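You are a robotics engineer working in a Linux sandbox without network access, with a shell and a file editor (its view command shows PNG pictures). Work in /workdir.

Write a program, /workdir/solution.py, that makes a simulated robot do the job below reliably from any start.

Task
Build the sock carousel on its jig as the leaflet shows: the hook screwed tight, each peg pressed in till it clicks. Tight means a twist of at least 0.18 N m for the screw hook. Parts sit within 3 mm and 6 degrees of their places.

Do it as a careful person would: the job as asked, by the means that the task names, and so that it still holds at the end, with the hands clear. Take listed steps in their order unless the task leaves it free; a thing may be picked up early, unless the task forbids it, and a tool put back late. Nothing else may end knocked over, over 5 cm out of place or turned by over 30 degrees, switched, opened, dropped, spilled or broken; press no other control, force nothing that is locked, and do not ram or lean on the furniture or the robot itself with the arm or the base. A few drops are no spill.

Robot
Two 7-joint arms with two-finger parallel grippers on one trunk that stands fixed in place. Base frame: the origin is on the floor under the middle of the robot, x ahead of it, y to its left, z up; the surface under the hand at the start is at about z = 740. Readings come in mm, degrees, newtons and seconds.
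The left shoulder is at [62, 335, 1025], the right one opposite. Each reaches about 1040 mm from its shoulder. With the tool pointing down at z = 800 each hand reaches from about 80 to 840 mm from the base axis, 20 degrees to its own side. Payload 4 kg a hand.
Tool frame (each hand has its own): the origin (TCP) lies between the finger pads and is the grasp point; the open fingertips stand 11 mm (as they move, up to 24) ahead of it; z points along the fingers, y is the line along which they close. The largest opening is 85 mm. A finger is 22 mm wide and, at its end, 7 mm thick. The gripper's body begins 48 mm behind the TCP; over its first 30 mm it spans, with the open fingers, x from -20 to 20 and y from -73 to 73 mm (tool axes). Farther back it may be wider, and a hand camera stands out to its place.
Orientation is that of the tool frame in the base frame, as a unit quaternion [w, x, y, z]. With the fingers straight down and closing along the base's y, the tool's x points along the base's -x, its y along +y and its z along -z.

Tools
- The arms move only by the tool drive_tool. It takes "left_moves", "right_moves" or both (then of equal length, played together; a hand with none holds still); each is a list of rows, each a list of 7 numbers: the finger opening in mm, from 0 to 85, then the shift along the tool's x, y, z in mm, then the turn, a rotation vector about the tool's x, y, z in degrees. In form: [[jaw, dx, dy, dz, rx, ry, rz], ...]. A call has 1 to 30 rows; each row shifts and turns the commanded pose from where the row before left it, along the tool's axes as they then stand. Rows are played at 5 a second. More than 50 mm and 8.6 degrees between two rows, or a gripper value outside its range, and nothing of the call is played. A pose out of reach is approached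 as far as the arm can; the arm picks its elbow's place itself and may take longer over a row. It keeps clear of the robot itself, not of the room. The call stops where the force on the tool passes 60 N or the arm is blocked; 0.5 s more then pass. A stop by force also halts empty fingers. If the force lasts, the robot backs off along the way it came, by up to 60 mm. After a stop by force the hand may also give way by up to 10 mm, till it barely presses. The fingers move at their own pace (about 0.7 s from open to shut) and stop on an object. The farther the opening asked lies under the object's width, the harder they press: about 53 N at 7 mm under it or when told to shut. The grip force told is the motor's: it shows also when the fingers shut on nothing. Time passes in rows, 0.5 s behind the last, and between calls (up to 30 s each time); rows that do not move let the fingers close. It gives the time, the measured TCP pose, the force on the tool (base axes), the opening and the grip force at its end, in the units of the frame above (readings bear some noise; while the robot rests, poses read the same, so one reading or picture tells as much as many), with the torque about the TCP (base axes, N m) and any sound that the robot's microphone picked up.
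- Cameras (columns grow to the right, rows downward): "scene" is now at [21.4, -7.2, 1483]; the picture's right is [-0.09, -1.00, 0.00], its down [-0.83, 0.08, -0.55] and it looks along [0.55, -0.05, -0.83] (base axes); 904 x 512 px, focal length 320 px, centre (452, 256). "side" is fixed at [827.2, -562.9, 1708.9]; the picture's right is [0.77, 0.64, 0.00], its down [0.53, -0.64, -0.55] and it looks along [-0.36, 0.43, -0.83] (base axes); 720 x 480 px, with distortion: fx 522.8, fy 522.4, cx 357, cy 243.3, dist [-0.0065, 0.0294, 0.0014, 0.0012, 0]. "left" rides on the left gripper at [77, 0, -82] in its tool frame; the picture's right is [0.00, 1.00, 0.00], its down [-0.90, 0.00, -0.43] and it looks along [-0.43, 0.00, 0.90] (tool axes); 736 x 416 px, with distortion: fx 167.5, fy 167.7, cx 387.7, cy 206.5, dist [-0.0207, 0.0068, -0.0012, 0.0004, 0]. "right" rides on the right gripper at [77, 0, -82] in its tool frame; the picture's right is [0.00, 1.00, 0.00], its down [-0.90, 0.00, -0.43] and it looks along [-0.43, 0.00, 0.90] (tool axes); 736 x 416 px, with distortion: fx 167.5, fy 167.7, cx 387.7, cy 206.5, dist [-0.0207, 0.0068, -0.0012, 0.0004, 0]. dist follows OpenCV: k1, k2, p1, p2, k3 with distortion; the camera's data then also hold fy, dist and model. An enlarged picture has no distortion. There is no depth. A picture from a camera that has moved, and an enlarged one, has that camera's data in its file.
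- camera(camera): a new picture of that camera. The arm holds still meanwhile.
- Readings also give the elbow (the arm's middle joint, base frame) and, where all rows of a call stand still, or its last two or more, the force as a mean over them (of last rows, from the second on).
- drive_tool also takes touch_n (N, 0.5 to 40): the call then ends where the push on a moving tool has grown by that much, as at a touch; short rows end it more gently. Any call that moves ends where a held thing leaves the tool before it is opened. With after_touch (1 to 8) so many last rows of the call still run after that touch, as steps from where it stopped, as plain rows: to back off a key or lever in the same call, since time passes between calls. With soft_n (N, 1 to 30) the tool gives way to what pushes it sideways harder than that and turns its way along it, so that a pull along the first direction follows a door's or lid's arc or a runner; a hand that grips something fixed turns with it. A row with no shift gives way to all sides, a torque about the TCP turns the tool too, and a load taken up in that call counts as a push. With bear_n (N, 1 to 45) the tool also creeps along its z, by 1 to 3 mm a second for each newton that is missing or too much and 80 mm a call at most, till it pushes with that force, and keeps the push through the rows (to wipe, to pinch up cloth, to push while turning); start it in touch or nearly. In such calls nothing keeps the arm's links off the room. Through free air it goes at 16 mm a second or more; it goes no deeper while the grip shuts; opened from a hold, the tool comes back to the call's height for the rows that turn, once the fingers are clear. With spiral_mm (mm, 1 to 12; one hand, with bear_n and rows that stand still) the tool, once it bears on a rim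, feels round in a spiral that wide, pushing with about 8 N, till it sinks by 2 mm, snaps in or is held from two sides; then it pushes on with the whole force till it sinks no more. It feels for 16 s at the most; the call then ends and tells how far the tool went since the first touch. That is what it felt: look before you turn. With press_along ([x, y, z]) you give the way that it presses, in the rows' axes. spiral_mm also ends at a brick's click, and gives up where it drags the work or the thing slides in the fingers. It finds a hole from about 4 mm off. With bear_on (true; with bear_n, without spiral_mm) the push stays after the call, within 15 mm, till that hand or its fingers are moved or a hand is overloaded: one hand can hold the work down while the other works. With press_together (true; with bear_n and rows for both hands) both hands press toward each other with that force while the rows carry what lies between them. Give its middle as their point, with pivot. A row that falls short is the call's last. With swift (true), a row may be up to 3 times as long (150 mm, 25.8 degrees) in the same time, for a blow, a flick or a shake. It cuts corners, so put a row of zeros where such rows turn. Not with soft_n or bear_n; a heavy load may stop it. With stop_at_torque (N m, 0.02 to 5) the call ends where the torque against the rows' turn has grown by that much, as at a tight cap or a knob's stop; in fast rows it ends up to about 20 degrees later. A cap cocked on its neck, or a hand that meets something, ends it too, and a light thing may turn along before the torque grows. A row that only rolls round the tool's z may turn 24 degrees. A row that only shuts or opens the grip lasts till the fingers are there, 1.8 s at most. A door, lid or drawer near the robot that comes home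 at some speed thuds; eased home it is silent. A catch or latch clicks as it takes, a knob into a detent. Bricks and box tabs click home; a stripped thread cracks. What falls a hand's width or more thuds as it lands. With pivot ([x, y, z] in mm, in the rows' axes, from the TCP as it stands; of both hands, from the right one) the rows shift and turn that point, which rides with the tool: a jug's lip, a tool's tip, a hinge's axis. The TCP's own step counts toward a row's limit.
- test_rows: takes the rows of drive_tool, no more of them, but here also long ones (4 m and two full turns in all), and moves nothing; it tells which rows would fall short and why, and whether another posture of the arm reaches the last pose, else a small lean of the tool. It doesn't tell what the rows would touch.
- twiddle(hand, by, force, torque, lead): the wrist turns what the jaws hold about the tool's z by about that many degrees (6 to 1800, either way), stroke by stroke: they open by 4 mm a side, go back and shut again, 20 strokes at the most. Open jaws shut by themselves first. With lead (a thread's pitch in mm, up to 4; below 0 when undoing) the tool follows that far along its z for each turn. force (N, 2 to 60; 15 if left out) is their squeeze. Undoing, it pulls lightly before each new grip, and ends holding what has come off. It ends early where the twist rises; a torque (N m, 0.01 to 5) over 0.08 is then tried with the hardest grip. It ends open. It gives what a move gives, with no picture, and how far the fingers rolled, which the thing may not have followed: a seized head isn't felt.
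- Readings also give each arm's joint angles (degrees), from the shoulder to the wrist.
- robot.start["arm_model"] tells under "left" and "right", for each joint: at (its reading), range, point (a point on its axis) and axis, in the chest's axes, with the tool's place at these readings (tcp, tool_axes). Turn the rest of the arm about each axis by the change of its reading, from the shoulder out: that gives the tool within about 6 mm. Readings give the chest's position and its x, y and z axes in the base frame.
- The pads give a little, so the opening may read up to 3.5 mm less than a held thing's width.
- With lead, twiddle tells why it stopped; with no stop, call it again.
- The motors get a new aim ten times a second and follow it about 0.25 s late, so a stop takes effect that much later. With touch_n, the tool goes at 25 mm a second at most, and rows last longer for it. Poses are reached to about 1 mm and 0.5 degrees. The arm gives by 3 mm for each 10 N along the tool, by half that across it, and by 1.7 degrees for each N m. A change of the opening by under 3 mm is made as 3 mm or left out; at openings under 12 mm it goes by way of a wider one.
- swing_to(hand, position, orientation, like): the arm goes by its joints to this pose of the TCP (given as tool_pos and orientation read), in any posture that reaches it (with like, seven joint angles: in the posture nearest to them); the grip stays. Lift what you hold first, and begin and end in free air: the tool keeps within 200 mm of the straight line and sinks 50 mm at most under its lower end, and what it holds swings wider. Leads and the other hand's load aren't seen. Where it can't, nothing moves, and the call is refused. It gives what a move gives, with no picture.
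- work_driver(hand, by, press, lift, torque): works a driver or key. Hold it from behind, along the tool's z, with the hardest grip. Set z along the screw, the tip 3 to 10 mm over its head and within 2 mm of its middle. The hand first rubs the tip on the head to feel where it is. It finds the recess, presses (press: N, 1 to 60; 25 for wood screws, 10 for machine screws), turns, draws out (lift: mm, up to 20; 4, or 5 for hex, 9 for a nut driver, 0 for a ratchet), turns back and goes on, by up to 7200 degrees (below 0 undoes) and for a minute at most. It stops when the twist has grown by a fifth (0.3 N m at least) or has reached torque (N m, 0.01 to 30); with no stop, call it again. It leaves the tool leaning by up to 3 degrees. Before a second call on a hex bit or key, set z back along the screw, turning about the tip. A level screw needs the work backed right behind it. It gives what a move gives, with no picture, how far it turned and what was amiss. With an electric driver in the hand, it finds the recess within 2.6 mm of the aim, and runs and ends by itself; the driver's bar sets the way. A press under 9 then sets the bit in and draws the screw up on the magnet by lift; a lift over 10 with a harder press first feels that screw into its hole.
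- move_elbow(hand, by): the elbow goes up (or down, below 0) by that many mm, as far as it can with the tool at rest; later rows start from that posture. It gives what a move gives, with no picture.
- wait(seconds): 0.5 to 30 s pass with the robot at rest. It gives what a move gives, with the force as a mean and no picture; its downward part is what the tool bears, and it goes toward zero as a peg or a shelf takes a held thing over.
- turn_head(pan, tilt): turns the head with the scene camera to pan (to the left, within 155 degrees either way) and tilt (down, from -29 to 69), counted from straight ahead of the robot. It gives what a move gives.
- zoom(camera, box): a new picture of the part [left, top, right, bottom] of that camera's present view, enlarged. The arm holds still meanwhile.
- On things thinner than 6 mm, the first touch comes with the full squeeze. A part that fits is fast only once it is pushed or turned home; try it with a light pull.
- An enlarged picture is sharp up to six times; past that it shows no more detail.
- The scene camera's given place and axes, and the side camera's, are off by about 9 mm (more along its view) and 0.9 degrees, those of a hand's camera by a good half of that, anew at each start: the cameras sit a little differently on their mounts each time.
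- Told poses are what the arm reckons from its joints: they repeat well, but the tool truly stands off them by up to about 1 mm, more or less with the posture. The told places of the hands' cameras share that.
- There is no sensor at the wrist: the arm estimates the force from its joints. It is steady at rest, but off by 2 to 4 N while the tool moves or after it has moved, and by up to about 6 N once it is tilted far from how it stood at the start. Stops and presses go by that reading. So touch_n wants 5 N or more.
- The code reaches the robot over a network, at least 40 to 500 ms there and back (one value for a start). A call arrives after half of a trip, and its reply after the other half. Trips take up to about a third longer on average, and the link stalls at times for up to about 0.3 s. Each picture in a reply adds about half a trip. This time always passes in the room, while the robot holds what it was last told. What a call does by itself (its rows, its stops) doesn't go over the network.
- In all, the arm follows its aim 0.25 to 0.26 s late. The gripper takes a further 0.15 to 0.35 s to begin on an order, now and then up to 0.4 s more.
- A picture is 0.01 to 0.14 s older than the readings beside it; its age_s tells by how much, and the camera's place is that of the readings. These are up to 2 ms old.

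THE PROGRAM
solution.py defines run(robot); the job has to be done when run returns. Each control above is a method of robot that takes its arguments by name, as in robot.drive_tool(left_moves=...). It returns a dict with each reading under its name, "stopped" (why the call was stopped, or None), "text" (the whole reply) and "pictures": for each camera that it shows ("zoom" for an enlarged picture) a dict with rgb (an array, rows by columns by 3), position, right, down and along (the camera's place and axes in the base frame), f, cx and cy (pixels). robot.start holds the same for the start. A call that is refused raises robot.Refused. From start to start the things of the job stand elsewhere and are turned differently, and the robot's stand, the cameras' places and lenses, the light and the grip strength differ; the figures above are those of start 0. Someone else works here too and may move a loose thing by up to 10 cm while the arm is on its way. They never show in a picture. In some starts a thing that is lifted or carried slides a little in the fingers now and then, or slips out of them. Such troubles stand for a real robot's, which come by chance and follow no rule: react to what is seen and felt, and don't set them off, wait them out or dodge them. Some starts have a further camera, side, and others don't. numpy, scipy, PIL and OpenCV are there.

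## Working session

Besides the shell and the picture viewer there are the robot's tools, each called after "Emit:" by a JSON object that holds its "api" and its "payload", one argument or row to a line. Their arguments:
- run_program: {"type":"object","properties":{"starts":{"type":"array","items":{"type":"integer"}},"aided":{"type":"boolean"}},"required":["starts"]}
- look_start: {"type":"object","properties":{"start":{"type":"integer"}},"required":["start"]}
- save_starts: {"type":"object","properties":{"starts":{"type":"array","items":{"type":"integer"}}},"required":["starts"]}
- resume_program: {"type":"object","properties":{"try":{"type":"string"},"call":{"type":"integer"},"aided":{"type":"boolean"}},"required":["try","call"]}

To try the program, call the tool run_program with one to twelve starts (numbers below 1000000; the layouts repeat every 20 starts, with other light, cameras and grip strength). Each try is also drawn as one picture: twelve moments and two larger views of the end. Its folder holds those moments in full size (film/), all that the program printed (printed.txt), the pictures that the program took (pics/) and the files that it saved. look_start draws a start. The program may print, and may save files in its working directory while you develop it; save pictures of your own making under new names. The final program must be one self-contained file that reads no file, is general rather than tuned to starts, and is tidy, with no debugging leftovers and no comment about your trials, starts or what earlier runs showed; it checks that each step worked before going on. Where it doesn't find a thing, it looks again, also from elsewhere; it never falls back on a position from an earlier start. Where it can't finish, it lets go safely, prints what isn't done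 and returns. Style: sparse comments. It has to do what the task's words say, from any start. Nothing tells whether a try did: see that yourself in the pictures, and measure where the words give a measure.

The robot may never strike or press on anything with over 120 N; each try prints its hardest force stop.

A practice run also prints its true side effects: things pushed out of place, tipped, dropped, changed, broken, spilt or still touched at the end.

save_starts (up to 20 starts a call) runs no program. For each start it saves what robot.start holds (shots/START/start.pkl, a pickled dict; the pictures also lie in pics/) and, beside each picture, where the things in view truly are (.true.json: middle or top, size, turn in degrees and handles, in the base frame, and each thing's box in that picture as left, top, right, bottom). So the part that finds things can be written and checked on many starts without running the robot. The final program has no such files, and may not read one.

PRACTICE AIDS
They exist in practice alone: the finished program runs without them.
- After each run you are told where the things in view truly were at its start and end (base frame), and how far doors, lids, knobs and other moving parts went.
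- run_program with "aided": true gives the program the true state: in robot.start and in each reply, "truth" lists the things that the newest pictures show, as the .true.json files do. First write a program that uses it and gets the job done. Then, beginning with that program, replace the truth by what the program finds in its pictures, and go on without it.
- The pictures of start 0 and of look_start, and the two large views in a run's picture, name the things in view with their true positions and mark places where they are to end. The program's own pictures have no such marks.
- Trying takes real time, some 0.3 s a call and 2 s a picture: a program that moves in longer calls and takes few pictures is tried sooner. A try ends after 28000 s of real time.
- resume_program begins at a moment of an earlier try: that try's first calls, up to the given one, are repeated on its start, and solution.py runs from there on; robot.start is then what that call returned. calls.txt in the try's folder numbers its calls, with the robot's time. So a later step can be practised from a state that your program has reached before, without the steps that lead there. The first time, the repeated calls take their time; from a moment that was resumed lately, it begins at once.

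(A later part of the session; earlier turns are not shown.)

Emit:
{"api": "run_program", "payload": {
  "starts": [1000,1001,1002,1003,1004,1005,1006,1007,1008,1009,1010,1011]
}}

```text
start 1000: the program ran to its end; ended at 1251 s after 735 calls; force stops 0; side effects: none; picture: runs/056_start1000/film.png
truly, at the start (base frame, mm): carousel hub middle [621.0, -120.0, 763.0], turned 48.0 degrees; carousel arm middle [403.0, 220.0, 746.0], turned 57.0 degrees; carousel arm middle [657.0, 194.0, 746.0], turned -67.0 degrees; carousel arm middle [517.0, 270.0, 746.0], turned -108.0 degrees; carousel arm middle [725.0, 437.0, 746.0], turned -78.0 degrees; hub cover middle [487.0, -458.0, 745.0], turned 24.0 degrees; red hanging peg middle [410.0, -183.0, 787.0], turned -87.0 degrees; yellow hanging peg middle [473.0, -229.0, 787.0], turned -87.0 degrees; red hanging peg middle [475.0, -279.0, 787.0], turned -87.0 degrees; yellow hanging peg middle [419.0, -333.0, 787.0], turned -87.0 degrees; red hanging peg middle [413.0, -233.0, 787.0], turned -87.0 degrees; yellow hanging peg middle [470.0, -179.0, 787.0], turned -87.0 degrees; red hanging peg middle [416.0, -283.0, 787.0], turned -87.0 degrees; yellow hanging peg middle [478.0, -329.0, 787.0], turned -87.0 degrees; screw hook middle [581.0, -246.0, 751.0], turned 168.0 degrees; peg rest middle [444.0, -256.0, 775.0], turned -87.0 degrees
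truly, at the end (base frame, mm): carousel hub middle [513.0, 50.0, 833.0], turned 135.0 degrees; carousel arm middle [574.0, -10.0, 828.0], turned -45.0 degrees; carousel arm middle [452.0, -11.0, 828.0], turned -135.0 degrees; carousel arm middle [574.0, 111.0, 828.0], turned 45.0 degrees; carousel arm middle [453.0, 110.0, 828.0], turned 135.0 degrees; hub cover middle [513.0, 50.0, 839.0], turned 31.0 degrees; red hanging peg middle [577.0, 114.0, 811.0], turned 47.0 degrees; yellow hanging peg middle [412.0, -50.0, 811.0], turned 46.0 degrees; red hanging peg middle [577.0, -13.0, 811.0], turned -42.0 degrees; yellow hanging peg middle [413.0, 150.0, 811.0], turned -43.0 degrees; red hanging peg middle [449.0, -14.0, 811.0], turned 47.0 degrees; yellow hanging peg middle [614.0, 151.0, 811.0], turned 48.0 degrees; red hanging peg middle [450.0, 113.0, 811.0], turned -43.0 degrees; yellow hanging peg middle [614.0, -50.0, 811.0], turned 137.0 degrees; screw hook middle [513.0, 50.0, 885.0], turned -140.0 degrees; peg rest middle [444.0, -256.0, 775.0], turned -87.0 degrees
Trying again: the yellow peg has slipped in or out of the right hand.
The carousel is built.

start 1001: the program ran to its end; ended at 1076 s after 712 calls; force stops 0; side effects: none; picture: runs/056_start1001/film.png
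truly, at the start (base frame, mm): carousel hub middle [640.0, -13.0, 763.0], turned 86.0 degrees; carousel arm middle [455.0, 357.0, 746.0], turned -172.0 degrees; carousel arm middle [314.0, 304.0, 746.0], turned 90.0 degrees; carousel arm middle [447.0, 215.0, 746.0], turned -120.0 degrees; carousel arm middle [573.0, 226.0, 746.0], turned 41.0 degrees; hub cover middle [710.0, -257.0, 745.0], turned -79.0 degrees; red hanging peg middle [471.0, -215.0, 787.0], turned -80.0 degrees; yellow hanging peg middle [539.0, -253.0, 787.0], turned -80.0 degrees; red hanging peg middle [548.0, -303.0, 787.0], turned -80.0 degrees; yellow hanging peg middle [498.0, -363.0, 787.0], turned -80.0 degrees; red hanging peg middle [480.0, -264.0, 787.0], turned -80.0 degrees; yellow hanging peg middle [530.0, -204.0, 787.0], turned -80.0 degrees; red hanging peg middle [489.0, -313.0, 787.0], turned -80.0 degrees; yellow hanging peg middle [557.0, -352.0, 787.0], turned -80.0 degrees; screw hook middle [445.0, -485.0, 751.0], turned -96.0 degrees; peg rest middle [514.0, -283.0, 775.0], turned -80.0 degrees
truly, at the end (base frame, mm): carousel hub middle [413.0, 0.0, 833.0], turned -136.0 degrees; carousel arm middle [353.0, -61.0, 828.0], turned -135.0 degrees; carousel arm middle [352.0, 61.0, 828.0], turned 135.0 degrees; carousel arm middle [475.0, -61.0, 828.0], turned -45.0 degrees; carousel arm middle [474.0, 60.0, 828.0], turned 45.0 degrees; hub cover middle [414.0, -1.0, 839.0], turned -115.0 degrees; red hanging peg middle [350.0, -64.0, 811.0], turned 43.0 degrees; yellow hanging peg middle [313.0, 100.0, 811.0], turned 132.0 degrees; red hanging peg middle [477.0, 63.0, 811.0], turned 44.0 degrees; yellow hanging peg middle [514.0, -100.0, 811.0], turned -47.0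 degrees; red hanging peg middle [349.0, 64.0, 811.0], turned -46.0 degrees; yellow hanging peg middle [313.0, -100.0, 811.0], turned 43.0 degrees; red hanging peg middle [477.0, -64.0, 811.0], turned -46.0 degrees; yellow hanging peg middle [513.0, 100.0, 811.0], turned 43.0 degrees; screw hook middle [413.0, -1.0, 885.0], turned -127.0 degrees; peg rest middle [514.0, -283.0, 775.0], turned -80.0 degrees
The carousel is built.

start 1002: the program ran to its end; ended at 988 s after 685 calls; force stops 0; side effects: none; picture: runs/056_start1002/film.png
truly, at the start (base frame, mm): carousel hub middle [495.0, -275.0, 763.0], turned -48.0 degrees; carousel arm middle [226.0, 167.0, 746.0], turned -113.0 degrees; carousel arm middle [574.0, 167.0, 746.0], turned -112.0 degrees; carousel arm middle [385.0, 333.0, 746.0], turned -64.0 degrees; carousel arm middle [399.0, 134.0, 746.0], turned -3.0 degrees; hub cover middle [243.0, -345.0, 745.0], turned -142.0 degrees; red hanging peg middle [334.0, -297.0, 787.0], turned -85.0 degrees; yellow hanging peg middle [397.0, -342.0, 787.0], turned -85.0 degrees; red hanging peg middle [401.0, -392.0, 787.0], turned -85.0 degrees; yellow hanging peg middle [346.0, -447.0, 787.0], turned -85.0 degrees; red hanging peg middle [338.0, -347.0, 787.0], turned -85.0 degrees; yellow hanging peg middle [394.0, -292.0, 787.0], turned -85.0 degrees; red hanging peg middle [342.0, -397.0, 787.0], turned -85.0 degrees; yellow hanging peg middle [405.0, -442.0, 787.0], turned -85.0 degrees; screw hook middle [539.0, -448.0, 751.0], turned -11.0 degrees; peg rest middle [370.0, -370.0, 775.0], turned -85.0 degrees
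truly, at the end (base frame, mm): carousel hub middle [363.0, -50.0, 833.0], turned 45.0 degrees; carousel arm middle [303.0, -111.0, 828.0], turned -135.0 degrees; carousel arm middle [302.0, 11.0, 828.0], turned 135.0 degrees; carousel arm middle [424.0, 11.0, 828.0], turned 45.0 degrees; carousel arm middle [424.0, -110.0, 828.0], turned -45.0 degrees; hub cover middle [363.0, -50.0, 839.0], turned 144.0 degrees; red hanging peg middle [300.0, -114.0, 811.0], turned -135.0 degrees; yellow hanging peg middle [464.0, -149.0, 811.0], turned -45.0 degrees; red hanging peg middle [299.0, 13.0, 811.0], turned -45.0 degrees; yellow hanging peg middle [263.0, -151.0, 811.0], turned 48.0 degrees; red hanging peg middle [427.0, 14.0, 811.0], turned 45.0 degrees; yellow hanging peg middle [263.0, 50.0, 811.0], turned -43.0 degrees; red hanging peg middle [427.0, -113.0, 811.0], turned -43.0 degrees; yellow hanging peg middle [464.0, 51.0, 811.0], turned 49.0 degrees; screw hook middle [363.0, -50.0, 885.0], turned -157.0 degrees; peg rest middle [369.0, -370.0, 775.0], turned -85.0 degrees
The carousel is built.

start 1003: the program ran to its end; ended at 1137 s after 836 calls; force stops 1, the hardest at 60 N; side effects: none; picture: runs/056_start1003/film.png
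truly, at the start (base frame, mm): carousel hub middle [340.0, -133.0, 763.0], turned -144.0 degrees; carousel arm middle [366.0, 289.0, 746.0], turned 60.0 degrees; carousel arm middle [266.0, 203.0, 746.0], turned 77.0 degrees; carousel arm middle [461.0, 362.0, 746.0], turned -88.0 degrees; carousel arm middle [578.0, 284.0, 746.0], turned -59.0 degrees; hub cover middle [369.0, -414.0, 745.0], turned -161.0 degrees; red hanging peg middle [437.0, -152.0, 787.0], turned -89.0 degrees; yellow hanging peg middle [498.0, -201.0, 787.0], turned -89.0 degrees; red hanging peg middle [499.0, -251.0, 787.0], turned -89.0 degrees; yellow hanging peg middle [440.0, -302.0, 787.0], turned -89.0 degrees; red hanging peg middle [438.0, -202.0, 787.0], turned -89.0 degrees; yellow hanging peg middle [497.0, -151.0, 787.0], turned -89.0 degrees; red hanging peg middle [439.0, -252.0, 787.0], turned -89.0 degrees; yellow hanging peg middle [500.0, -301.0, 787.0], turned -89.0 degrees; screw hook middle [612.0, -135.0, 751.0], turned -21.0 degrees; peg rest middle [468.0, -227.0, 775.0], turned -89.0 degrees
truly, at the end (base frame, mm): carousel hub middle [413.0, 50.0, 833.0], turned -137.0 degrees; carousel arm middle [352.0, 111.0, 828.0], turned 135.0 degrees; carousel arm middle [474.0, 111.0, 828.0], turned 45.0 degrees; carousel arm middle [473.0, -10.0, 828.0], turned -45.0 degrees; carousel arm middle [352.0, -10.0, 828.0], turned -135.0 degrees; hub cover middle [413.0, 49.0, 839.0], turned -79.0 degrees; red hanging peg middle [349.0, -13.0, 811.0], turned -137.0 degrees; yellow hanging peg middle [312.0, -50.0, 811.0], turned 44.0 degrees; red hanging peg middle [477.0, 113.0, 811.0], turned 44.0 degrees; yellow hanging peg middle [513.0, -50.0, 811.0], turned -48.0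 degrees; red hanging peg middle [476.0, -13.0, 811.0], turned -46.0 degrees; yellow hanging peg middle [513.0, 150.0, 811.0], turned 46.0 degrees; red hanging peg middle [349.0, 114.0, 811.0], turned -46.0 degrees; yellow hanging peg middle [312.0, 151.0, 811.0], turned 132.0 degrees; screw hook middle [412.0, 50.0, 885.0], turned -134.0 degrees; peg rest middle [468.0, -227.0, 775.0], turned -89.0 degrees
Trying again: the fingers met something on the way to the arm.
Trying again: the hand was stopped while it turned the hook.
The carousel is built.

start 1004: the program ran to its end; ended at 1299 s after 772 calls; force stops 0; side effects: none; picture: runs/056_start1004/film.png
truly, at the start (base frame, mm): carousel hub middle [590.0, -112.0, 763.0], turned 114.0 degrees; carousel arm middle [493.0, 245.0, 746.0], turned -80.0 degrees; carousel arm middle [620.0, 342.0, 746.0], turned 63.0 degrees; carousel arm middle [579.0, 109.0, 746.0], turned -59.0 degrees; carousel arm middle [345.0, 233.0, 746.0], turned 63.0 degrees; hub cover middle [279.0, -395.0, 745.0], turned -83.0 degrees; red hanging peg middle [401.0, -182.0, 787.0], turned -102.0 degrees; yellow hanging peg middle [449.0, -243.0, 787.0], turned -102.0 degrees; red hanging peg middle [439.0, -292.0, 787.0], turned -102.0 degrees; yellow hanging peg middle [369.0, -328.0, 787.0], turned -102.0 degrees; red hanging peg middle [391.0, -231.0, 787.0], turned -102.0 degrees; yellow hanging peg middle [460.0, -194.0, 787.0], turned -102.0 degrees; red hanging peg middle [380.0, -279.0, 787.0], turned -102.0 degrees; yellow hanging peg middle [428.0, -341.0, 787.0], turned -102.0 degrees; screw hook middle [528.0, -490.0, 751.0], turned 178.0 degrees; peg rest middle [415.0, -261.0, 775.0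], turned -102.0 degrees
truly, at the end (base frame, mm): carousel hub middle [413.0, 0.0, 833.0], turned -136.0 degrees; carousel arm middle [474.0, -60.0, 828.0], turned -44.0 degrees; carousel arm middle [353.0, -60.0, 828.0], turned -135.0 degrees; carousel arm middle [474.0, 61.0, 828.0], turned 45.0 degrees; carousel arm middle [353.0, 61.0, 828.0], turned 135.0 degrees; hub cover middle [413.0, 1.0, 839.0], turned 6.0 degrees; red hanging peg middle [350.0, 64.0, 811.0], turned -44.0 degrees; yellow hanging peg middle [514.0, -99.0, 811.0], turned -46.0 degrees; red hanging peg middle [477.0, 64.0, 811.0], turned 47.0 degrees; yellow hanging peg middle [313.0, -99.0, 811.0], turned 45.0 degrees; red hanging peg middle [477.0, -63.0, 811.0], turned -44.0 degrees; yellow hanging peg middle [313.0, 101.0, 811.0], turned -43.0 degrees; red hanging peg middle [350.0, -63.0, 811.0], turned -136.0 degrees; yellow hanging peg middle [514.0, 100.0, 811.0], turned 48.0 degrees; screw hook middle [413.0, 0.0, 885.0], turned -135.0 degrees; peg rest middle [415.0, -261.0, 775.0], turned -102.0 degrees
Trying again: the hub isn't where it was.
The carousel is built.

start 1005: the program ran to its end; ended at 1134 s after 658 calls; force stops 0; side effects: none; picture: runs/056_start1005/film.png
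truly, at the start (base frame, mm): carousel hub middle [258.0, -79.0, 763.0], turned 175.0 degrees; carousel arm middle [280.0, 426.0, 746.0], turned -29.0 degrees; carousel arm middle [422.0, 306.0, 746.0], turned -4.0 degrees; carousel arm middle [393.0, 434.0, 746.0], turned 88.0 degrees; carousel arm middle [538.0, 433.0, 746.0], turned -87.0 degrees; hub cover middle [624.0, -229.0, 745.0], turned 157.0 degrees; red hanging peg middle [344.0, -113.0, 787.0], turned -76.0 degrees; yellow hanging peg middle [415.0, -147.0, 787.0], turned -76.0 degrees; red hanging peg middle [427.0, -196.0, 787.0], turned -76.0 degrees; yellow hanging peg middle [380.0, -259.0, 787.0], turned -76.0 degrees; red hanging peg middle [356.0, -161.0, 787.0], turned -76.0 degrees; yellow hanging peg middle [403.0, -99.0, 787.0], turned -76.0 degrees; red hanging peg middle [368.0, -210.0, 787.0], turned -76.0 degrees; yellow hanging peg middle [438.0, -244.0, 787.0], turned -76.0 degrees; screw hook middle [552.0, -108.0, 751.0], turned 128.0 degrees; peg rest middle [391.0, -179.0, 775.0], turned -76.0 degrees
truly, at the end (base frame, mm): carousel hub middle [363.0, 150.0, 833.0], turned 138.0 degrees; carousel arm middle [424.0, 90.0, 828.0], turned -45.0 degrees; carousel arm middle [302.0, 89.0, 828.0], turned -136.0 degrees; carousel arm middle [424.0, 211.0, 828.0], turned 44.0 degrees; carousel arm middle [302.0, 211.0, 828.0], turned 134.0 degrees; hub cover middle [363.0, 150.0, 839.0], turned 166.0 degrees; red hanging peg middle [299.0, 87.0, 811.0], turned -138.0 degrees; yellow hanging peg middle [464.0, 250.0, 811.0], turned 46.0 degrees; red hanging peg middle [427.0, 214.0, 811.0], turned 45.0 degrees; yellow hanging peg middle [262.0, 50.0, 811.0], turned 43.0 degrees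; red hanging peg middle [427.0, 87.0, 811.0], turned -46.0 degrees; yellow hanging peg middle [464.0, 50.0, 811.0], turned -46.0 degrees; red hanging peg middle [299.0, 214.0, 811.0], turned 135.0 degrees; yellow hanging peg middle [263.0, 251.0, 811.0], turned 134.0 degrees; screw hook middle [362.0, 150.0, 885.0], turned 149.0 degrees; peg rest middle [391.0, -179.0, 775.0], turned -76.0 degrees
The carousel is built.

start 1006: the program ran to its end; ended at 1152 s after 707 calls; force stops 0; side effects: none; picture: runs/056_start1006/film.png
truly, at the start (base frame, mm): carousel hub middle [598.0, -140.0, 763.0], turned -175.0 degrees; carousel arm middle [400.0, 325.0, 746.0], turned 84.0 degrees; carousel arm middle [669.0, 205.0, 746.0], turned 163.0 degrees; carousel arm middle [491.0, 337.0, 746.0], turned 96.0 degrees; carousel arm middle [593.0, 470.0, 746.0], turned -123.0 degrees; hub cover middle [681.0, -300.0, 745.0], turned 121.0 degrees; red hanging peg middle [464.0, -165.0, 787.0], turned -92.0 degrees; yellow hanging peg middle [523.0, -217.0, 787.0], turned -92.0 degrees; red hanging peg middle [521.0, -267.0, 787.0], turned -92.0 degrees; yellow hanging peg middle [459.0, -315.0, 787.0], turned -92.0 degrees; red hanging peg middle [463.0, -215.0, 787.0], turned -92.0 degrees; yellow hanging peg middle [524.0, -167.0, 787.0], turned -92.0 degrees; red hanging peg middle [461.0, -265.0, 787.0], turned -92.0 degrees; yellow hanging peg middle [519.0, -317.0, 787.0], turned -92.0 degrees; screw hook middle [389.0, -256.0, 751.0], turned 3.0 degrees; peg rest middle [492.0, -241.0, 775.0], turned -92.0 degrees
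truly, at the end (base frame, mm): carousel hub middle [513.0, 50.0, 833.0], turned 135.0 degrees; carousel arm middle [574.0, -10.0, 828.0], turned -45.0 degrees; carousel arm middle [452.0, -10.0, 828.0], turned -136.0 degrees; carousel arm middle [574.0, 111.0, 828.0], turned 45.0 degrees; carousel arm middle [453.0, 111.0, 828.0], turned 135.0 degrees; hub cover middle [514.0, 50.0, 839.0], turned 129.0 degrees; red hanging peg middle [577.0, 113.0, 811.0], turned 46.0 degrees; yellow hanging peg middle [412.0, -50.0, 811.0], turned 44.0 degrees; red hanging peg middle [577.0, -13.0, 811.0], turned 135.0 degrees; yellow hanging peg middle [414.0, 150.0, 811.0], turned 134.0 degrees; red hanging peg middle [449.0, -13.0, 811.0], turned 43.0 degrees; yellow hanging peg middle [614.0, 150.0, 811.0], turned 46.0 degrees; red hanging peg middle [450.0, 113.0, 811.0], turned -46.0 degrees; yellow hanging peg middle [614.0, -50.0, 811.0], turned -47.0 degrees; screw hook middle [513.0, 50.0, 885.0], turned 140.0 degrees; peg rest middle [492.0, -241.0, 775.0], turned -92.0 degrees
The carousel is built.

start 1007: the program ran to its end; ended at 1309 s after 744 calls; force stops 1, the hardest at 60 N; side effects: none; picture: runs/056_start1007/film.png
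truly, at the start (base frame, mm): carousel hub middle [554.0, -89.0, 763.0], turned -72.0 degrees; carousel arm middle [290.0, 349.0, 746.0], turned 93.0 degrees; carousel arm middle [367.0, 482.0, 746.0], turned 111.0 degrees; carousel arm middle [443.0, 328.0, 746.0], turned 100.0 degrees; carousel arm middle [565.0, 215.0, 746.0], turned -77.0 degrees; hub cover middle [531.0, -217.0, 745.0], turned 103.0 degrees; red hanging peg middle [362.0, -176.0, 787.0], turned -95.0 degrees; yellow hanging peg middle [418.0, -230.0, 787.0], turned -95.0 degrees; red hanging peg middle [413.0, -280.0, 787.0], turned -95.0 degrees; yellow hanging peg middle [349.0, -325.0, 787.0], turned -95.0 degrees; red hanging peg middle [358.0, -225.0, 787.0], turned -95.0 degrees; yellow hanging peg middle [422.0, -181.0, 787.0], turned -95.0 degrees; red hanging peg middle [354.0, -275.0, 787.0], turned -95.0 degrees; yellow hanging peg middle [409.0, -330.0, 787.0], turned -95.0 degrees; screw hook middle [211.0, -164.0, 751.0], turned 152.0 degrees; peg rest middle [386.0, -253.0, 775.0], turned -95.0 degrees
truly, at the end (base frame, mm): carousel hub middle [363.0, 100.0, 833.0], turned -45.0 degrees; carousel arm middle [302.0, 161.0, 828.0], turned 135.0 degrees; carousel arm middle [302.0, 40.0, 828.0], turned -135.0 degrees; carousel arm middle [424.0, 161.0, 828.0], turned 45.0 degrees; carousel arm middle [424.0, 40.0, 828.0], turned -45.0 degrees; hub cover middle [363.0, 99.0, 839.0], turned -133.0 degrees; red hanging peg middle [426.0, 37.0, 811.0], turned -47.0 degrees; yellow hanging peg middle [463.0, 0.0, 811.0], turned -48.0 degrees; red hanging peg middle [299.0, 164.0, 811.0], turned -43.0 degrees; yellow hanging peg middle [262.0, 0.0, 811.0], turned 44.0 degrees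; red hanging peg middle [427.0, 164.0, 811.0], turned -132.0 degrees; yellow hanging peg middle [464.0, 200.0, 811.0], turned 44.0 degrees; red hanging peg middle [299.0, 37.0, 811.0], turned 44.0 degrees; yellow hanging peg middle [263.0, 201.0, 811.0], turned 131.0 degrees; screw hook middle [362.0, 101.0, 885.0], turned 153.0 degrees; peg rest middle [386.0, -253.0, 775.0], turned -95.0 degrees
Trying again: the hand was stopped while it turned the hook.
The carousel is built.

start 1008: the program ran to its end; ended at 1233 s after 834 calls; force stops 0; side effects: none; picture: runs/056_start1008/film.png
truly, at the start (base frame, mm): carousel hub middle [589.0, -136.0, 763.0], turned 53.0 degrees; carousel arm middle [349.0, 164.0, 746.0], turned -168.0 degrees; carousel arm middle [602.0, 40.0, 746.0], turned 79.0 degrees; carousel arm middle [324.0, 316.0, 746.0], turned -125.0 degrees; carousel arm middle [498.0, 259.0, 746.0], turned 29.0 degrees; hub cover middle [582.0, -291.0, 745.0], turned 172.0 degrees; red hanging peg middle [361.0, -237.0, 787.0], turned -115.0 degrees; yellow hanging peg middle [394.0, -307.0, 787.0], turned -115.0 degrees; red hanging peg middle [373.0, -353.0, 787.0], turned -115.0 degrees; yellow hanging peg middle [298.0, -373.0, 787.0], turned -115.0 degrees; red hanging peg middle [340.0, -282.0, 787.0], turned -115.0 degrees; yellow hanging peg middle [415.0, -262.0, 787.0], turned -115.0 degrees; red hanging peg middle [319.0, -327.0, 787.0], turned -115.0 degrees; yellow hanging peg middle [352.0, -398.0, 787.0], turned -115.0 degrees; screw hook middle [565.0, -404.0, 751.0], turned -62.0 degrees; peg rest middle [357.0, -317.0, 775.0], turned -115.0 degrees
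truly, at the end (base frame, mm): carousel hub middle [414.0, 0.0, 833.0], turned -135.0 degrees; carousel arm middle [353.0, 61.0, 828.0], turned 136.0 degrees; carousel arm middle [475.0, -61.0, 828.0], turned -44.0 degrees; carousel arm middle [353.0, -61.0, 828.0], turned -135.0 degrees; carousel arm middle [475.0, 61.0, 828.0], turned 45.0 degrees; hub cover middle [413.0, 0.0, 839.0], turned 172.0 degrees; red hanging peg middle [478.0, -64.0, 811.0], turned -44.0 degrees; yellow hanging peg middle [514.0, 101.0, 811.0], turned -135.0 degrees; red hanging peg middle [350.0, 64.0, 811.0], turned 137.0 degrees; yellow hanging peg middle [515.0, -100.0, 811.0], turned 133.0 degrees; red hanging peg middle [350.0, -63.0, 811.0], turned 44.0 degrees; yellow hanging peg middle [313.0, 100.0, 811.0], turned -44.0 degrees; red hanging peg middle [478.0, 64.0, 811.0], turned 45.0 degrees; yellow hanging peg middle [313.0, -100.0, 811.0], turned 45.0 degrees; screw hook middle [413.0, 0.0, 885.0], turned -174.0 degrees; peg rest middle [356.0, -317.0, 775.0], turned -115.0 degrees
Trying again: the arm has slipped in or out of the left hand.
The carousel is built.

start 1009: the program ran to its end; ended at 1013 s after 679 calls; force stops 0; side effects: none; picture: runs/056_start1009/film.png
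truly, at the start (base frame, mm): carousel hub middle [413.0, -471.0, 763.0], turned -44.0 degrees; carousel arm middle [422.0, 275.0, 746.0], turned -103.0 degrees; carousel arm middle [504.0, 422.0, 746.0], turned 111.0 degrees; carousel arm middle [342.0, 331.0, 746.0], turned 101.0 degrees; carousel arm middle [626.0, 271.0, 746.0], turned 70.0 degrees; hub cover middle [663.0, -71.0, 745.0], turned -139.0 degrees; red hanging peg middle [349.0, -148.0, 787.0], turned -75.0 degrees; yellow hanging peg middle [419.0, -182.0, 787.0], turned -75.0 degrees; red hanging peg middle [432.0, -230.0, 787.0], turned -75.0 degrees; yellow hanging peg middle [386.0, -293.0, 787.0], turned -75.0 degrees; red hanging peg middle [361.0, -197.0, 787.0], turned -75.0 degrees; yellow hanging peg middle [407.0, -133.0, 787.0], turned -75.0 degrees; red hanging peg middle [374.0, -245.0, 787.0], turned -75.0 degrees; yellow hanging peg middle [444.0, -278.0, 787.0], turned -75.0 degrees; screw hook middle [578.0, -208.0, 751.0], turned 57.0 degrees; peg rest middle [396.0, -213.0, 775.0], turned -75.0 degrees
truly, at the end (base frame, mm): carousel hub middle [463.0, 50.0, 833.0], turned 42.0 degrees; carousel arm middle [525.0, 110.0, 828.0], turned 45.0 degrees; carousel arm middle [402.0, -11.0, 828.0], turned -134.0 degrees; carousel arm middle [403.0, 111.0, 828.0], turned 135.0 degrees; carousel arm middle [524.0, -11.0, 828.0], turned -44.0 degrees; hub cover middle [464.0, 50.0, 839.0], turned -12.0 degrees; red hanging peg middle [400.0, 114.0, 811.0], turned 135.0 degrees; yellow hanging peg middle [564.0, 150.0, 811.0], turned 46.0 degrees; red hanging peg middle [527.0, -14.0, 811.0], turned -46.0 degrees; yellow hanging peg middle [364.0, -51.0, 811.0], turned 47.0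 degrees; red hanging peg middle [528.0, 113.0, 811.0], turned 47.0 degrees; yellow hanging peg middle [363.0, 151.0, 811.0], turned -47.0 degrees; red hanging peg middle [400.0, -14.0, 811.0], turned -136.0 degrees; yellow hanging peg middle [564.0, -50.0, 811.0], turned 133.0 degrees; screw hook middle [463.0, 50.0, 885.0], turned -125.0 degrees; peg rest middle [396.0, -213.0, 775.0], turned -75.0 degrees
The carousel is built.

start 1010: the program ran to its end; ended at 1126 s after 648 calls; force stops 0; side effects: none; picture: runs/056_start1010/film.png
truly, at the start (base frame, mm): carousel hub middle [504.0, -286.0, 763.0], turned 96.0 degrees; carousel arm middle [256.0, 386.0, 746.0], turned -144.0 degrees; carousel arm middle [472.0, 373.0, 746.0], turned -84.0 degrees; carousel arm middle [387.0, 323.0, 746.0], turned -69.0 degrees; carousel arm middle [559.0, 276.0, 746.0], turned -86.0 degrees; hub cover middle [545.0, 28.0, 745.0], turned -174.0 degrees; red hanging peg middle [297.0, -147.0, 787.0], turned -93.0 degrees; yellow hanging peg middle [355.0, -200.0, 787.0], turned -93.0 degrees; red hanging peg middle [352.0, -250.0, 787.0], turned -93.0 degrees; yellow hanging peg middle [290.0, -297.0, 787.0], turned -93.0 degrees; red hanging peg middle [295.0, -197.0, 787.0], turned -93.0 degrees; yellow hanging peg middle [357.0, -150.0, 787.0], turned -93.0 degrees; red hanging peg middle [292.0, -247.0, 787.0], turned -93.0 degrees; yellow hanging peg middle [350.0, -300.0, 787.0], turned -93.0 degrees; screw hook middle [517.0, -107.0, 751.0], turned -11.0 degrees; peg rest middle [323.0, -223.0, 775.0], turned -93.0 degrees
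truly, at the end (base frame, mm): carousel hub middle [363.0, 100.0, 833.0], turned -135.0 degrees; carousel arm middle [302.0, 160.0, 828.0], turned 135.0 degrees; carousel arm middle [424.0, 40.0, 828.0], turned -45.0 degrees; carousel arm middle [423.0, 160.0, 828.0], turned 45.0 degrees; carousel arm middle [302.0, 39.0, 828.0], turned -135.0 degrees; hub cover middle [363.0, 100.0, 839.0], turned 72.0 degrees; red hanging peg middle [299.0, 163.0, 811.0], turned -45.0 degrees; yellow hanging peg middle [463.0, 199.0, 811.0], turned 48.0 degrees; red hanging peg middle [299.0, 36.0, 811.0], turned 46.0 degrees; yellow hanging peg middle [262.0, 0.0, 811.0], turned -133.0 degrees; red hanging peg middle [427.0, 37.0, 811.0], turned -43.0 degrees; yellow hanging peg middle [263.0, 200.0, 811.0], turned -45.0 degrees; red hanging peg middle [426.0, 163.0, 811.0], turned 46.0 degrees; yellow hanging peg middle [464.0, 0.0, 811.0], turned -44.0 degrees; screw hook middle [362.0, 100.0, 885.0], turned 144.0 degrees; peg rest middle [323.0, -224.0, 775.0], turned -93.0 degrees
Trying again: the right hand can't get there that way.
Trying again: the right hand can't get there that way.
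The carousel is built.

start 1011: the program ran to its end; ended at 1152 s after 769 calls; force stops 0; side effects: none; picture: runs/056_start1011/film.png
truly, at the start (base frame, mm): carousel hub middle [693.0, -17.0, 763.0], turned 108.0 degrees; carousel arm middle [558.0, 374.0, 746.0], turned 54.0 degrees; carousel arm middle [380.0, 366.0, 746.0], turned 56.0 degrees; carousel arm middle [703.0, 269.0, 746.0], turned 102.0 degrees; carousel arm middle [565.0, 150.0, 746.0], turned -11.0 degrees; hub cover middle [562.0, -502.0, 745.0], turned 9.0 degrees; red hanging peg middle [498.0, -178.0, 787.0], turned -91.0 degrees; yellow hanging peg middle [557.0, -229.0, 787.0], turned -91.0 degrees; red hanging peg middle [556.0, -279.0, 787.0], turned -91.0 degrees; yellow hanging peg middle [495.0, -328.0, 787.0], turned -91.0 degrees; red hanging peg middle [497.0, -228.0, 787.0], turned -91.0 degrees; yellow hanging peg middle [558.0, -179.0, 787.0], turned -91.0 degrees; red hanging peg middle [496.0, -278.0, 787.0], turned -91.0 degrees; yellow hanging peg middle [555.0, -329.0, 787.0], turned -91.0 degrees; screw hook middle [429.0, -496.0, 751.0], turned -39.0 degrees; peg rest middle [527.0, -253.0, 775.0], turned -91.0 degrees
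truly, at the end (base frame, mm): carousel hub middle [463.0, 0.0, 833.0], turned 131.0 degrees; carousel arm middle [525.0, 61.0, 828.0], turned 45.0 degrees; carousel arm middle [402.0, 61.0, 828.0], turned 136.0 degrees; carousel arm middle [524.0, -61.0, 828.0], turned -44.0 degrees; carousel arm middle [402.0, -60.0, 828.0], turned -134.0 degrees; hub cover middle [463.0, 0.0, 839.0], turned -110.0 degrees; red hanging peg middle [399.0, -63.0, 811.0], turned -135.0 degrees; yellow hanging peg middle [361.0, 100.0, 811.0], turned 136.0 degrees; red hanging peg middle [528.0, 64.0, 811.0], turned 45.0 degrees; yellow hanging peg middle [565.0, -100.0, 811.0], turned -44.0 degrees; red hanging peg middle [399.0, 64.0, 811.0], turned -44.0 degrees; yellow hanging peg middle [363.0, -100.0, 811.0], turned 45.0 degrees; red hanging peg middle [527.0, -64.0, 811.0], turned -44.0 degrees; yellow hanging peg middle [564.0, 101.0, 811.0], turned 46.0 degrees; screw hook middle [463.0, 0.0, 885.0], turned -134.0 degrees; peg rest middle [527.0, -253.0, 775.0], turned -91.0 degrees
Trying again: the fingers met something on the way to the arm.
The carousel is built.
```

```bash
cd /workdir && cat src/[a-y]_*.py | cmp - solution.py && cp solution.py bak/solution_056.py && ls runs/056_start1003 && grep -n -i "stop" runs/056_start1003/calls.txt | grep -v "stop_at_torque" | head; head -c 1500 runs/056_start1003/calls.txt
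```

```text
calls.txt
film
film.png
pics
printed.txt
solution.py
1 1.0 s drive_tool
2 2.0 s drive_tool
3 2.1 s test_rows
4 8.1 s drive_tool
5 8.2 s test_rows
6 14.2 s drive_tool
7 14.2 s test_rows
8 17.8 s drive_tool
9 17.8 s zoom
10 17.9 s test_rows
11 20.1 s drive_tool
12 20.2 s zoom
13 20.3 s test_rows
14 23.2 s drive_tool
15 23.3 s test_rows
16 25.9 s drive_tool
17 25.9 s zoom
18 26.1 s test_rows
19 28.4 s drive_tool
20 28.4 s zoom
21 30.5 s test_rows
22 33.4 s drive_tool
23 33.5 s zoom
24 33.6 s test_rows
25 35.9 s drive_tool
26 36.0 s zoom
27 36.1 s test_rows
28 38.1 s drive_tool
29 38.2 s zoom
30 38.3 s test_rows
31 40.5 s drive_tool
32 40.6 s zoom
33 40.7 s test_rows
34 42.7 s drive_tool
35 42.8 s zoom
36 42.9 s test_rows
37 44.9 s drive_tool
38 44.9 s zoom
39 45.0 s test_rows
40 47.4 s drive_tool
41 47.4 s zoom
42 49.1 s test_rows
43 55.3 s drive_tool
44 55.4 s test_rows
45 58.2 s drive_tool
46 58.5 s zoom
47 58.6 s test_rows
48 60.8 s drive_tool
49 60.8 s zoom
50 61.0 s test_rows
51 63.7 s drive_tool
52 63.7 s zoom
53 63.8 s test_rows
54 66.0 s drive_tool
55 66.1 s zoom
56 66.2 s test_rows
57 68.3 s drive_tool
58 68.4 s zoom
59 68.5 s test_rows
60 70.6 s drive_tool
61 70.6 s zoom
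62 70.7 s test_rows
63 72.9 s drive_tool
64 73.0 s zoom
65 79.3 s test_rows
66 81.2 s drive_tool
67 81.2 s zoom
68 83.3 s drive_tool
69 85.9 s drive_tool
70 86.0 s zoom
71 88.4 s drive_tool
72 89.7 s drive_tool
73 89.8 s zoom
74 90.0 s test_rows
75 92.1 s drive_tool
76 92.2 s zoom
77 92.3 s zoom
78 93.2 s drive_tool
79 94.6 s drive_tool
80 96.7 s drive_t
```

View /workdir/runs/056_start1003/film.png

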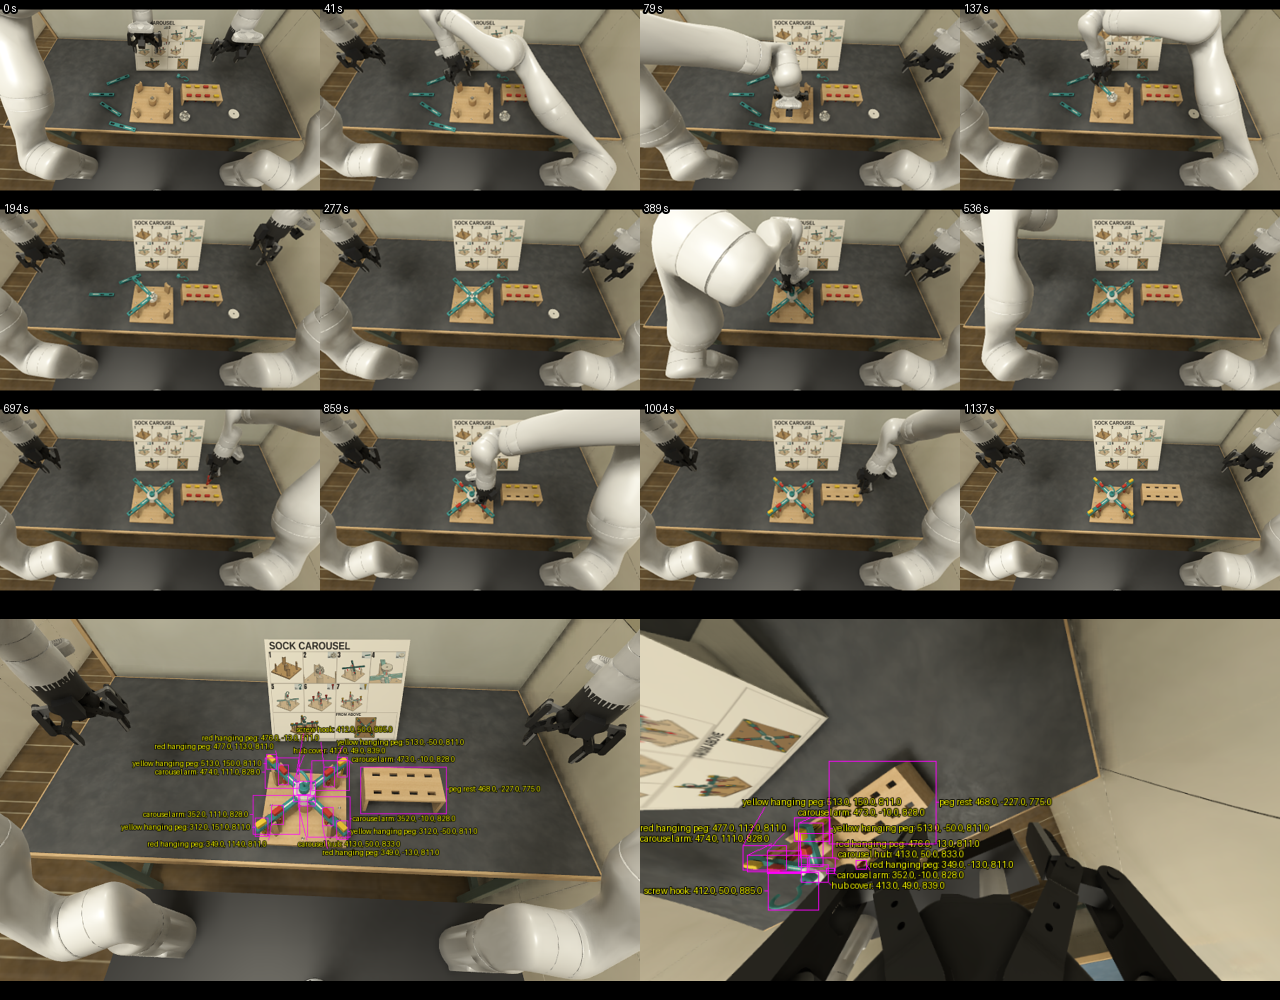

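```bash
cd /workdir && sed -n 1,162p work/dbg2.py
```

```text
# ======== development only
import pickle, time, traceback, os
np.set_printoptions(precision=2, suppress=True, linewidth=200)
VIEWS, FITS, STUDIES, TRUTH, JOB, LAST, REL, STATES = [], [], [], [], [], {}, {}, {}
def ps(T): return f"{T[:3,3]} rv{rotvec(T)}"
def dump(): pickle.dump(dict(views=VIEWS, fits=FITS, truth=TRUTH, states=STATES, studies=STUDIES), open('log2.pkl', 'wb'))
NCALL = [0]; SABOTAGE = False
_out = open('trace.txt', 'w'); _print = print
def print(*a):
    _print(*a, file=_out, flush=True)
    if not str(a[0]).startswith((' ', '[')): _print(f'[{NCALL[0]}]', *a)
NAMES = {'hub': 'carousel hub', 'arm': 'carousel arm', 'cover': 'hub cover', 'hook': 'screw hook', 'red peg': 'red', 'yellow peg': 'yellow'}
def _kn(k): return next(n for n in KINDS if KINDS[n] is k)
def _sh(s): return (s.solids, s.corners)
def _wrap():
    global fit, stray_pose, traces, sits
    z0, d0, f0, s0, tr0, si0 = Hand.zoom, Hand.drive, fit, stray_pose, traces, sits
    def zoom(self, middle, share):
        v = z0(self, middle, share); v.n = len(VIEWS)
        VIEWS.append(dict(png=cv2.imencode('.jpg', v.rgb, [1, 97])[1], f=v.f, centre=v.centre, told=v.told, pose=v.pose, solids=v.mask.solids, corners=v.mask.corners, side=self.side, grey=self.grey, gap=self.gap, call=NCALL[0], truth=LAST.get('truth')))
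        return v
    def drive(self, rows, **o):
        r = d0(self, rows, **o)
        st = str(r['stopped'])
        if r['stopped'] or r.get('heard') or 'out of reach' in r['text']:
            st = 'touch' if 'changed by as much' in st else 'torque' if 'torque grew' in st else st[:150]
            print(f"      [{NCALL[0]}] t{r['t']} {self.side} {self.pose[:3,3]} F{self.read('force')} gap {self.gap} heard {r.get('heard')} {'OUT OF REACH' if 'out of reach' in r['text'] else ''} {st}")
        return r
    def fit2(views, shape, T, spread=FLAT, reaches=FINE):
        T2, s = f0(views, shape, T, spread, reaches)
        who = [f.name for f in traceback.extract_stack()[-7:-1]]
        v = views[0]
        if not {'lying', 'refine', 'stray_pose'} & set(who):
            p, _ = v.visible(shape, T2)
            who = [w for w in who if w not in ('match', 'best_lie', 'sits', 'sits2', '<listcomp>', '<genexpr>')][-1]
            FITS.append(dict(view=v.n, who=who, T0=T, T=T2, share=s, px=v.project(apply(T2, p)).astype(np.float32)))
            e = sum(w.explained(shape, T2) for w in views)
            print(f"    v{v.n} {who} {ps(inv(T) @ T2)} {s:.2f} x {e[0] / (e[1] + 1e-6):.2f}")
        return T2, s
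    def stray(views, kind, spot, alike):
        t = time.time(); r = s0(views, kind, spot, alike)
        STUDIES.append(dict(what='stray', views=[(v.n, _sh(v.mask)) for v in views], kind=_kn(kind), spot=spot, alike=_sh(alike), r=r))
        tru = [(x['centre'], x['tilt']) for v in views for x in VIEWS[v.n]['truth'] or [] if x['name'].startswith(NAMES[kind.name])]
        tru = min(tru, key=lambda x: np.linalg.norm(spot - x[0]), default=None)
        print(f"  study#{len(STUDIES) - 1} {kind.name} v{views[0].n}.. spot {spot.round()} score {r[0]:.2f}", r[1] is not None and f"mid {apply(r[1], (kind.shape.cloud.min(0) + kind.shape.cloud.max(0)) / 2)} tilt {tilt(r[1]):.0f}", 'true', tru, f'{time.time() - t:.0f}s')
        return r
    def traces2(views, colour, alike):
        r = tr0(views, colour, alike)
        STUDIES.append(dict(what='traces', views=[(v.n, _sh(v.mask)) for v in views], colour=colour, alike=_sh(alike), r=r))
        print(f"  traces#{len(STUDIES) - 1} {colour}", [x.round().tolist() for x in r])
        return r
    Hand.zoom, Hand.drive, fit, stray_pose, traces = zoom, drive, fit2, stray, traces2
    def traced(cls, name, after=None):
        f = getattr(cls, name)
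        def g(self, *a, **k):
            tag = ' '.join(x.side if isinstance(x, Hand) else x.kind.name + (f'#{self.seats.index(x)}' if isinstance(x, Seat) else '') if hasattr(x, 'kind') else '' for x in a)
            print(f"[{NCALL[0]}] t{LAST.get('t')} {name} {tag}")
            r = f(self, *a, **k)
            if after: after(self, r, *a)
            return r
        setattr(cls, name, g)
    traced(Bench, 'survey', lambda j, r: print('   ', [(p.kind.name, *p.pose[:3, 3].round().astype(int).tolist(), round(tilt(p.pose))) for p in j.loose if p.lie or tilt(p.pose) > 5 or p.kind.shape is not PEG], ''.join(p.kind.name[0] for p in j.loose if p.kind.shape is PEG), 'missing', [k.name for k in j.missing()]))
    traced(Bench, 'review', lambda j, r: print('   ', ''.join('.fD'[s.filled + s.done] for s in j.seats)))
    traced(Bench, 'calibrate', lambda j, r, h: print('   mount', ps(h.mount), 'jig', ps(inv(j.jig) @ h.jig)))
    traced(Carrier, 'grasp', lambda j, h, *a: print('    pick', h.side, h.part.kind.name, h.pose[:3, 3], 'gap', h.read('finger_gap'), 'lean', round(tilt(h.pose @ FLIP)), 'posture', np.round(h.posture(h.pose))))
    traced(Builder, 'insert', lambda j, r, h, *a: print('    miss', (h.pose - r @ h.hold.pose @ h.bias)[:3, 3], 'F', h.force, 'posture', np.round(h.posture(h.pose))))
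    for n in ('pass_on', 'set_down', 'extract'): traced(Carrier, n)
    traced(Builder, 'screw'); traced(Builder, 'press')
    sw = Hand.swing
    def swing(self, T, j):
        a = self.read('joint angles'); sw(self, T, j); print('  swing', self.side, a, '->', self.read('joint angles'), self.reply['stopped'])
    Hand.swing = swing
    t0 = Builder.twist
    def twist(self, hand, angle, *a, **k):
        r = t0(self, hand, angle, *a, **k)
        if angle > 0: print(f"      twist {angle:.0f} {hand.pose[:3,3]} F{hand.force} Tz {hand.read('torque')[2]} j7 {hand.read('joint angles')[6]} gap {hand.read('finger_gap')} elbow {hand.read('elbow')}")
        if LAST.get('truth') and (angle in (-78, 3.8, 40) or angle == 4 and hand.read('torque')[2] > .3):
            tr = self.robot._r.zoom(camera=hand.side, box=[0, 0, 736, 416])['truth']
            print(f"      YAW after {angle}", [(x['name'][-3:], int(x['yaw'] % 90 - 45)) for x in tr if x['centre'][2] > 820 and x['name'][-3:] in ('hub', 'arm')])
        return r
    Builder.twist = twist
_wrap()
def tpose(r, side):
    w, x, y, z = r[side + '_orientation']; T = shift(*r[side + '_tool_pos']); T[:3, :3] = Rotation.from_quat([x, y, z, w]).as_matrix(); return T
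def watch(r, name):
    TRUTH.append(dict(call=NCALL[0], t=r.get('t'), left=tpose(r, 'left'), right=tpose(r, 'right'), gaps=(r['left_finger_gap'], r['right_finger_gap']), truth=r['truth']))
    for h in JOB[0].hands:
        if not h.part: REL.pop(h.side, None); continue
        T = tpose(r, h.side)
        c = [t for t in r['truth'] if t['name'].startswith(NAMES[h.part.kind.name])]
        if not c: continue
        e = apply(T @ inv(h.hold.pose), (h.part.kind.shape.cloud.min(0) + h.part.kind.shape.cloud.max(0)) / 2)
        t = min(c, key=lambda t: np.linalg.norm(e - t['centre'])); q = apply(inv(T), t['centre'])
        if h.side in REL and np.linalg.norm(q - REL[h.side]) > 2.2: print(f"      TRUTH [{NCALL[0]}] {h.side} {t['name']} in hand {REL[h.side]} -> {q} at {t['centre']} tilt {t['tilt']} gap {r[h.side + '_finger_gap']}"); REL[h.side] = q
        REL.setdefault(h.side, q)
def _pp(p): return p and (_kn(p.kind), p.pose, p.kind.lies.index(p.lie) if p.lie else None, p.stray)
def state(j):
    return pickle.loads(pickle.dumps(dict(jig=j.jig, rest=j.rest, leaflet=j.leaflet, seats=[(s.filled, s.done, s.place) for s in j.seats], loose=[_pp(p) for p in j.loose], doubted=j.doubted,
        hands=[dict(mount=h.mount, bias=h.bias, jig=h.jig, jaw=h.jaw, part=_pp(h.part), hold=h.part and (h.hold.pose, h.hold.width), lens={k: h.lens[k] for k in ('f', 'cx', 'cy')}) for h in j.hands])))
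for _n in ('advance', 'withdraw'):
    def _w(f):
        def g(self, *a): STATES[NCALL[0]] = state(self); return f(self, *a)
        return g
    setattr(Builder, _n, _w(getattr(Builder, _n)))
_init = Bench.__init__
def _i(self, robot): _init(self, robot); JOB.append(self)
Bench.__init__ = _i
KNOWN = [1692.5, 1672.7, 1613.5, 1613.6, 1659.7, 1679.1, 1718.5, 1693.1, 1664.7, 1680.0, 1660.8, 1686.6, 1713.0, 1671.3, 1698.2, 1660.8, 1642.6, 1395.3, 1478.7, 1563.4]
SAB = dict(on=False, left=0, part=None, rows=None)
def sabotage(k):
    """test drops: the fingers are opened on the way"""
    h = JOB[0].holder()
    if not SAB['on'] or not h or f'{h.side}_moves' not in k: return
    rng = SAB['rng']
    if SAB['part'] is not h.part:
        SAB['part'], SAB['rows'] = h.part, None
        SAB['near'] = None
        if SAB['left'] and rng.random() < SAB_P[h.part.kind.name]:
            if rng.random() < SAB_NEAR: SAB['near'] = rng.uniform(120, 230)
            else: SAB['rows'] = int(rng.integers(*SAB_ROWS)) + 3 * (h.part.kind.shape is PEG)
    rows = k[f'{h.side}_moves'] = [list(r) for r in k[f'{h.side}_moves']]
    if SAB['near'] and 'touch_n' not in k and h.pose[2, 3] > 0:
        T = h.aim
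        for i, r in enumerate(rows):
            T = T @ nudge(r[1:])
            if np.linalg.norm((T - JOB[0].jig)[:2, 3]) < SAB['near'] and np.linalg.norm((T - h.aim)[:2, 3]) > 20: SAB['rows'], SAB['near'] = i, None; break
    if SAB['rows'] is None: return
    if 'touch_n' in k: SAB['rows'] = None; return
    if SAB['rows'] < len(rows):
        for r in rows[SAB['rows']:]: r[0] = min(85, h.hold.width + 25)
        print(f'SABOTAGE {h.part.kind.name} row {SAB["rows"]}/{len(rows)} from {h.pose[:3, 3]}'); SAB['rows'] = None; SAB['left'] -= 1
        h.jaw = rows[-1][0]; SAB['fell'] = h
    else: SAB['rows'] -= len(rows)
_ch = Hand.check_hold
def _check(self):
    if SAB.get('fell') is self:
        SAB['fell'] = None; self.grip(0)
    _ch(self)
Hand.check_hold = _check
SAB_P = {'hub': .15, 'arm': .05, 'cover': .25, 'hook': .25, 'red peg': .3, 'yellow peg': .4}; SAB_ROWS = (0, 6); SAB_NEAR = .8
class Spy:
    def __init__(self, robot): self._r = robot; self.start = robot.start; self.Refused = robot.Refused
    def __getattr__(self, name):
        f = getattr(self._r, name)
        def g(**k):
            NCALL[0] += 1
            if name == 'drive_tool' and JOB: sabotage(k)
            r = f(**k)
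            LAST.update({x: r[x] for x in ('t', 'truth') if x in r})
            if 'truth' in r and 'left_tool_pos' in r and JOB: watch(r, name)
            if name == 'test_rows' and 'would fall short' in r['text']: print('      TEST', r['text'][:260].replace('\n', ' '))
            return r
        return g
_run = run
def run(robot):
    t = time.time()
    sig = round(float(np.sum(robot.start['pictures']['left']['position'])), 1)
    if SABOTAGE and sig not in KNOWN: SAB.update(on=True, left=3, rng=np.random.default_rng(int(sig * 10)))
    try: _run(Spy(robot))
    finally: dump(); print(f'real {time.time() - t:.0f}s robot {LAST.get("t")} calls {NCALL[0]} views {len(VIEWS)}')
```

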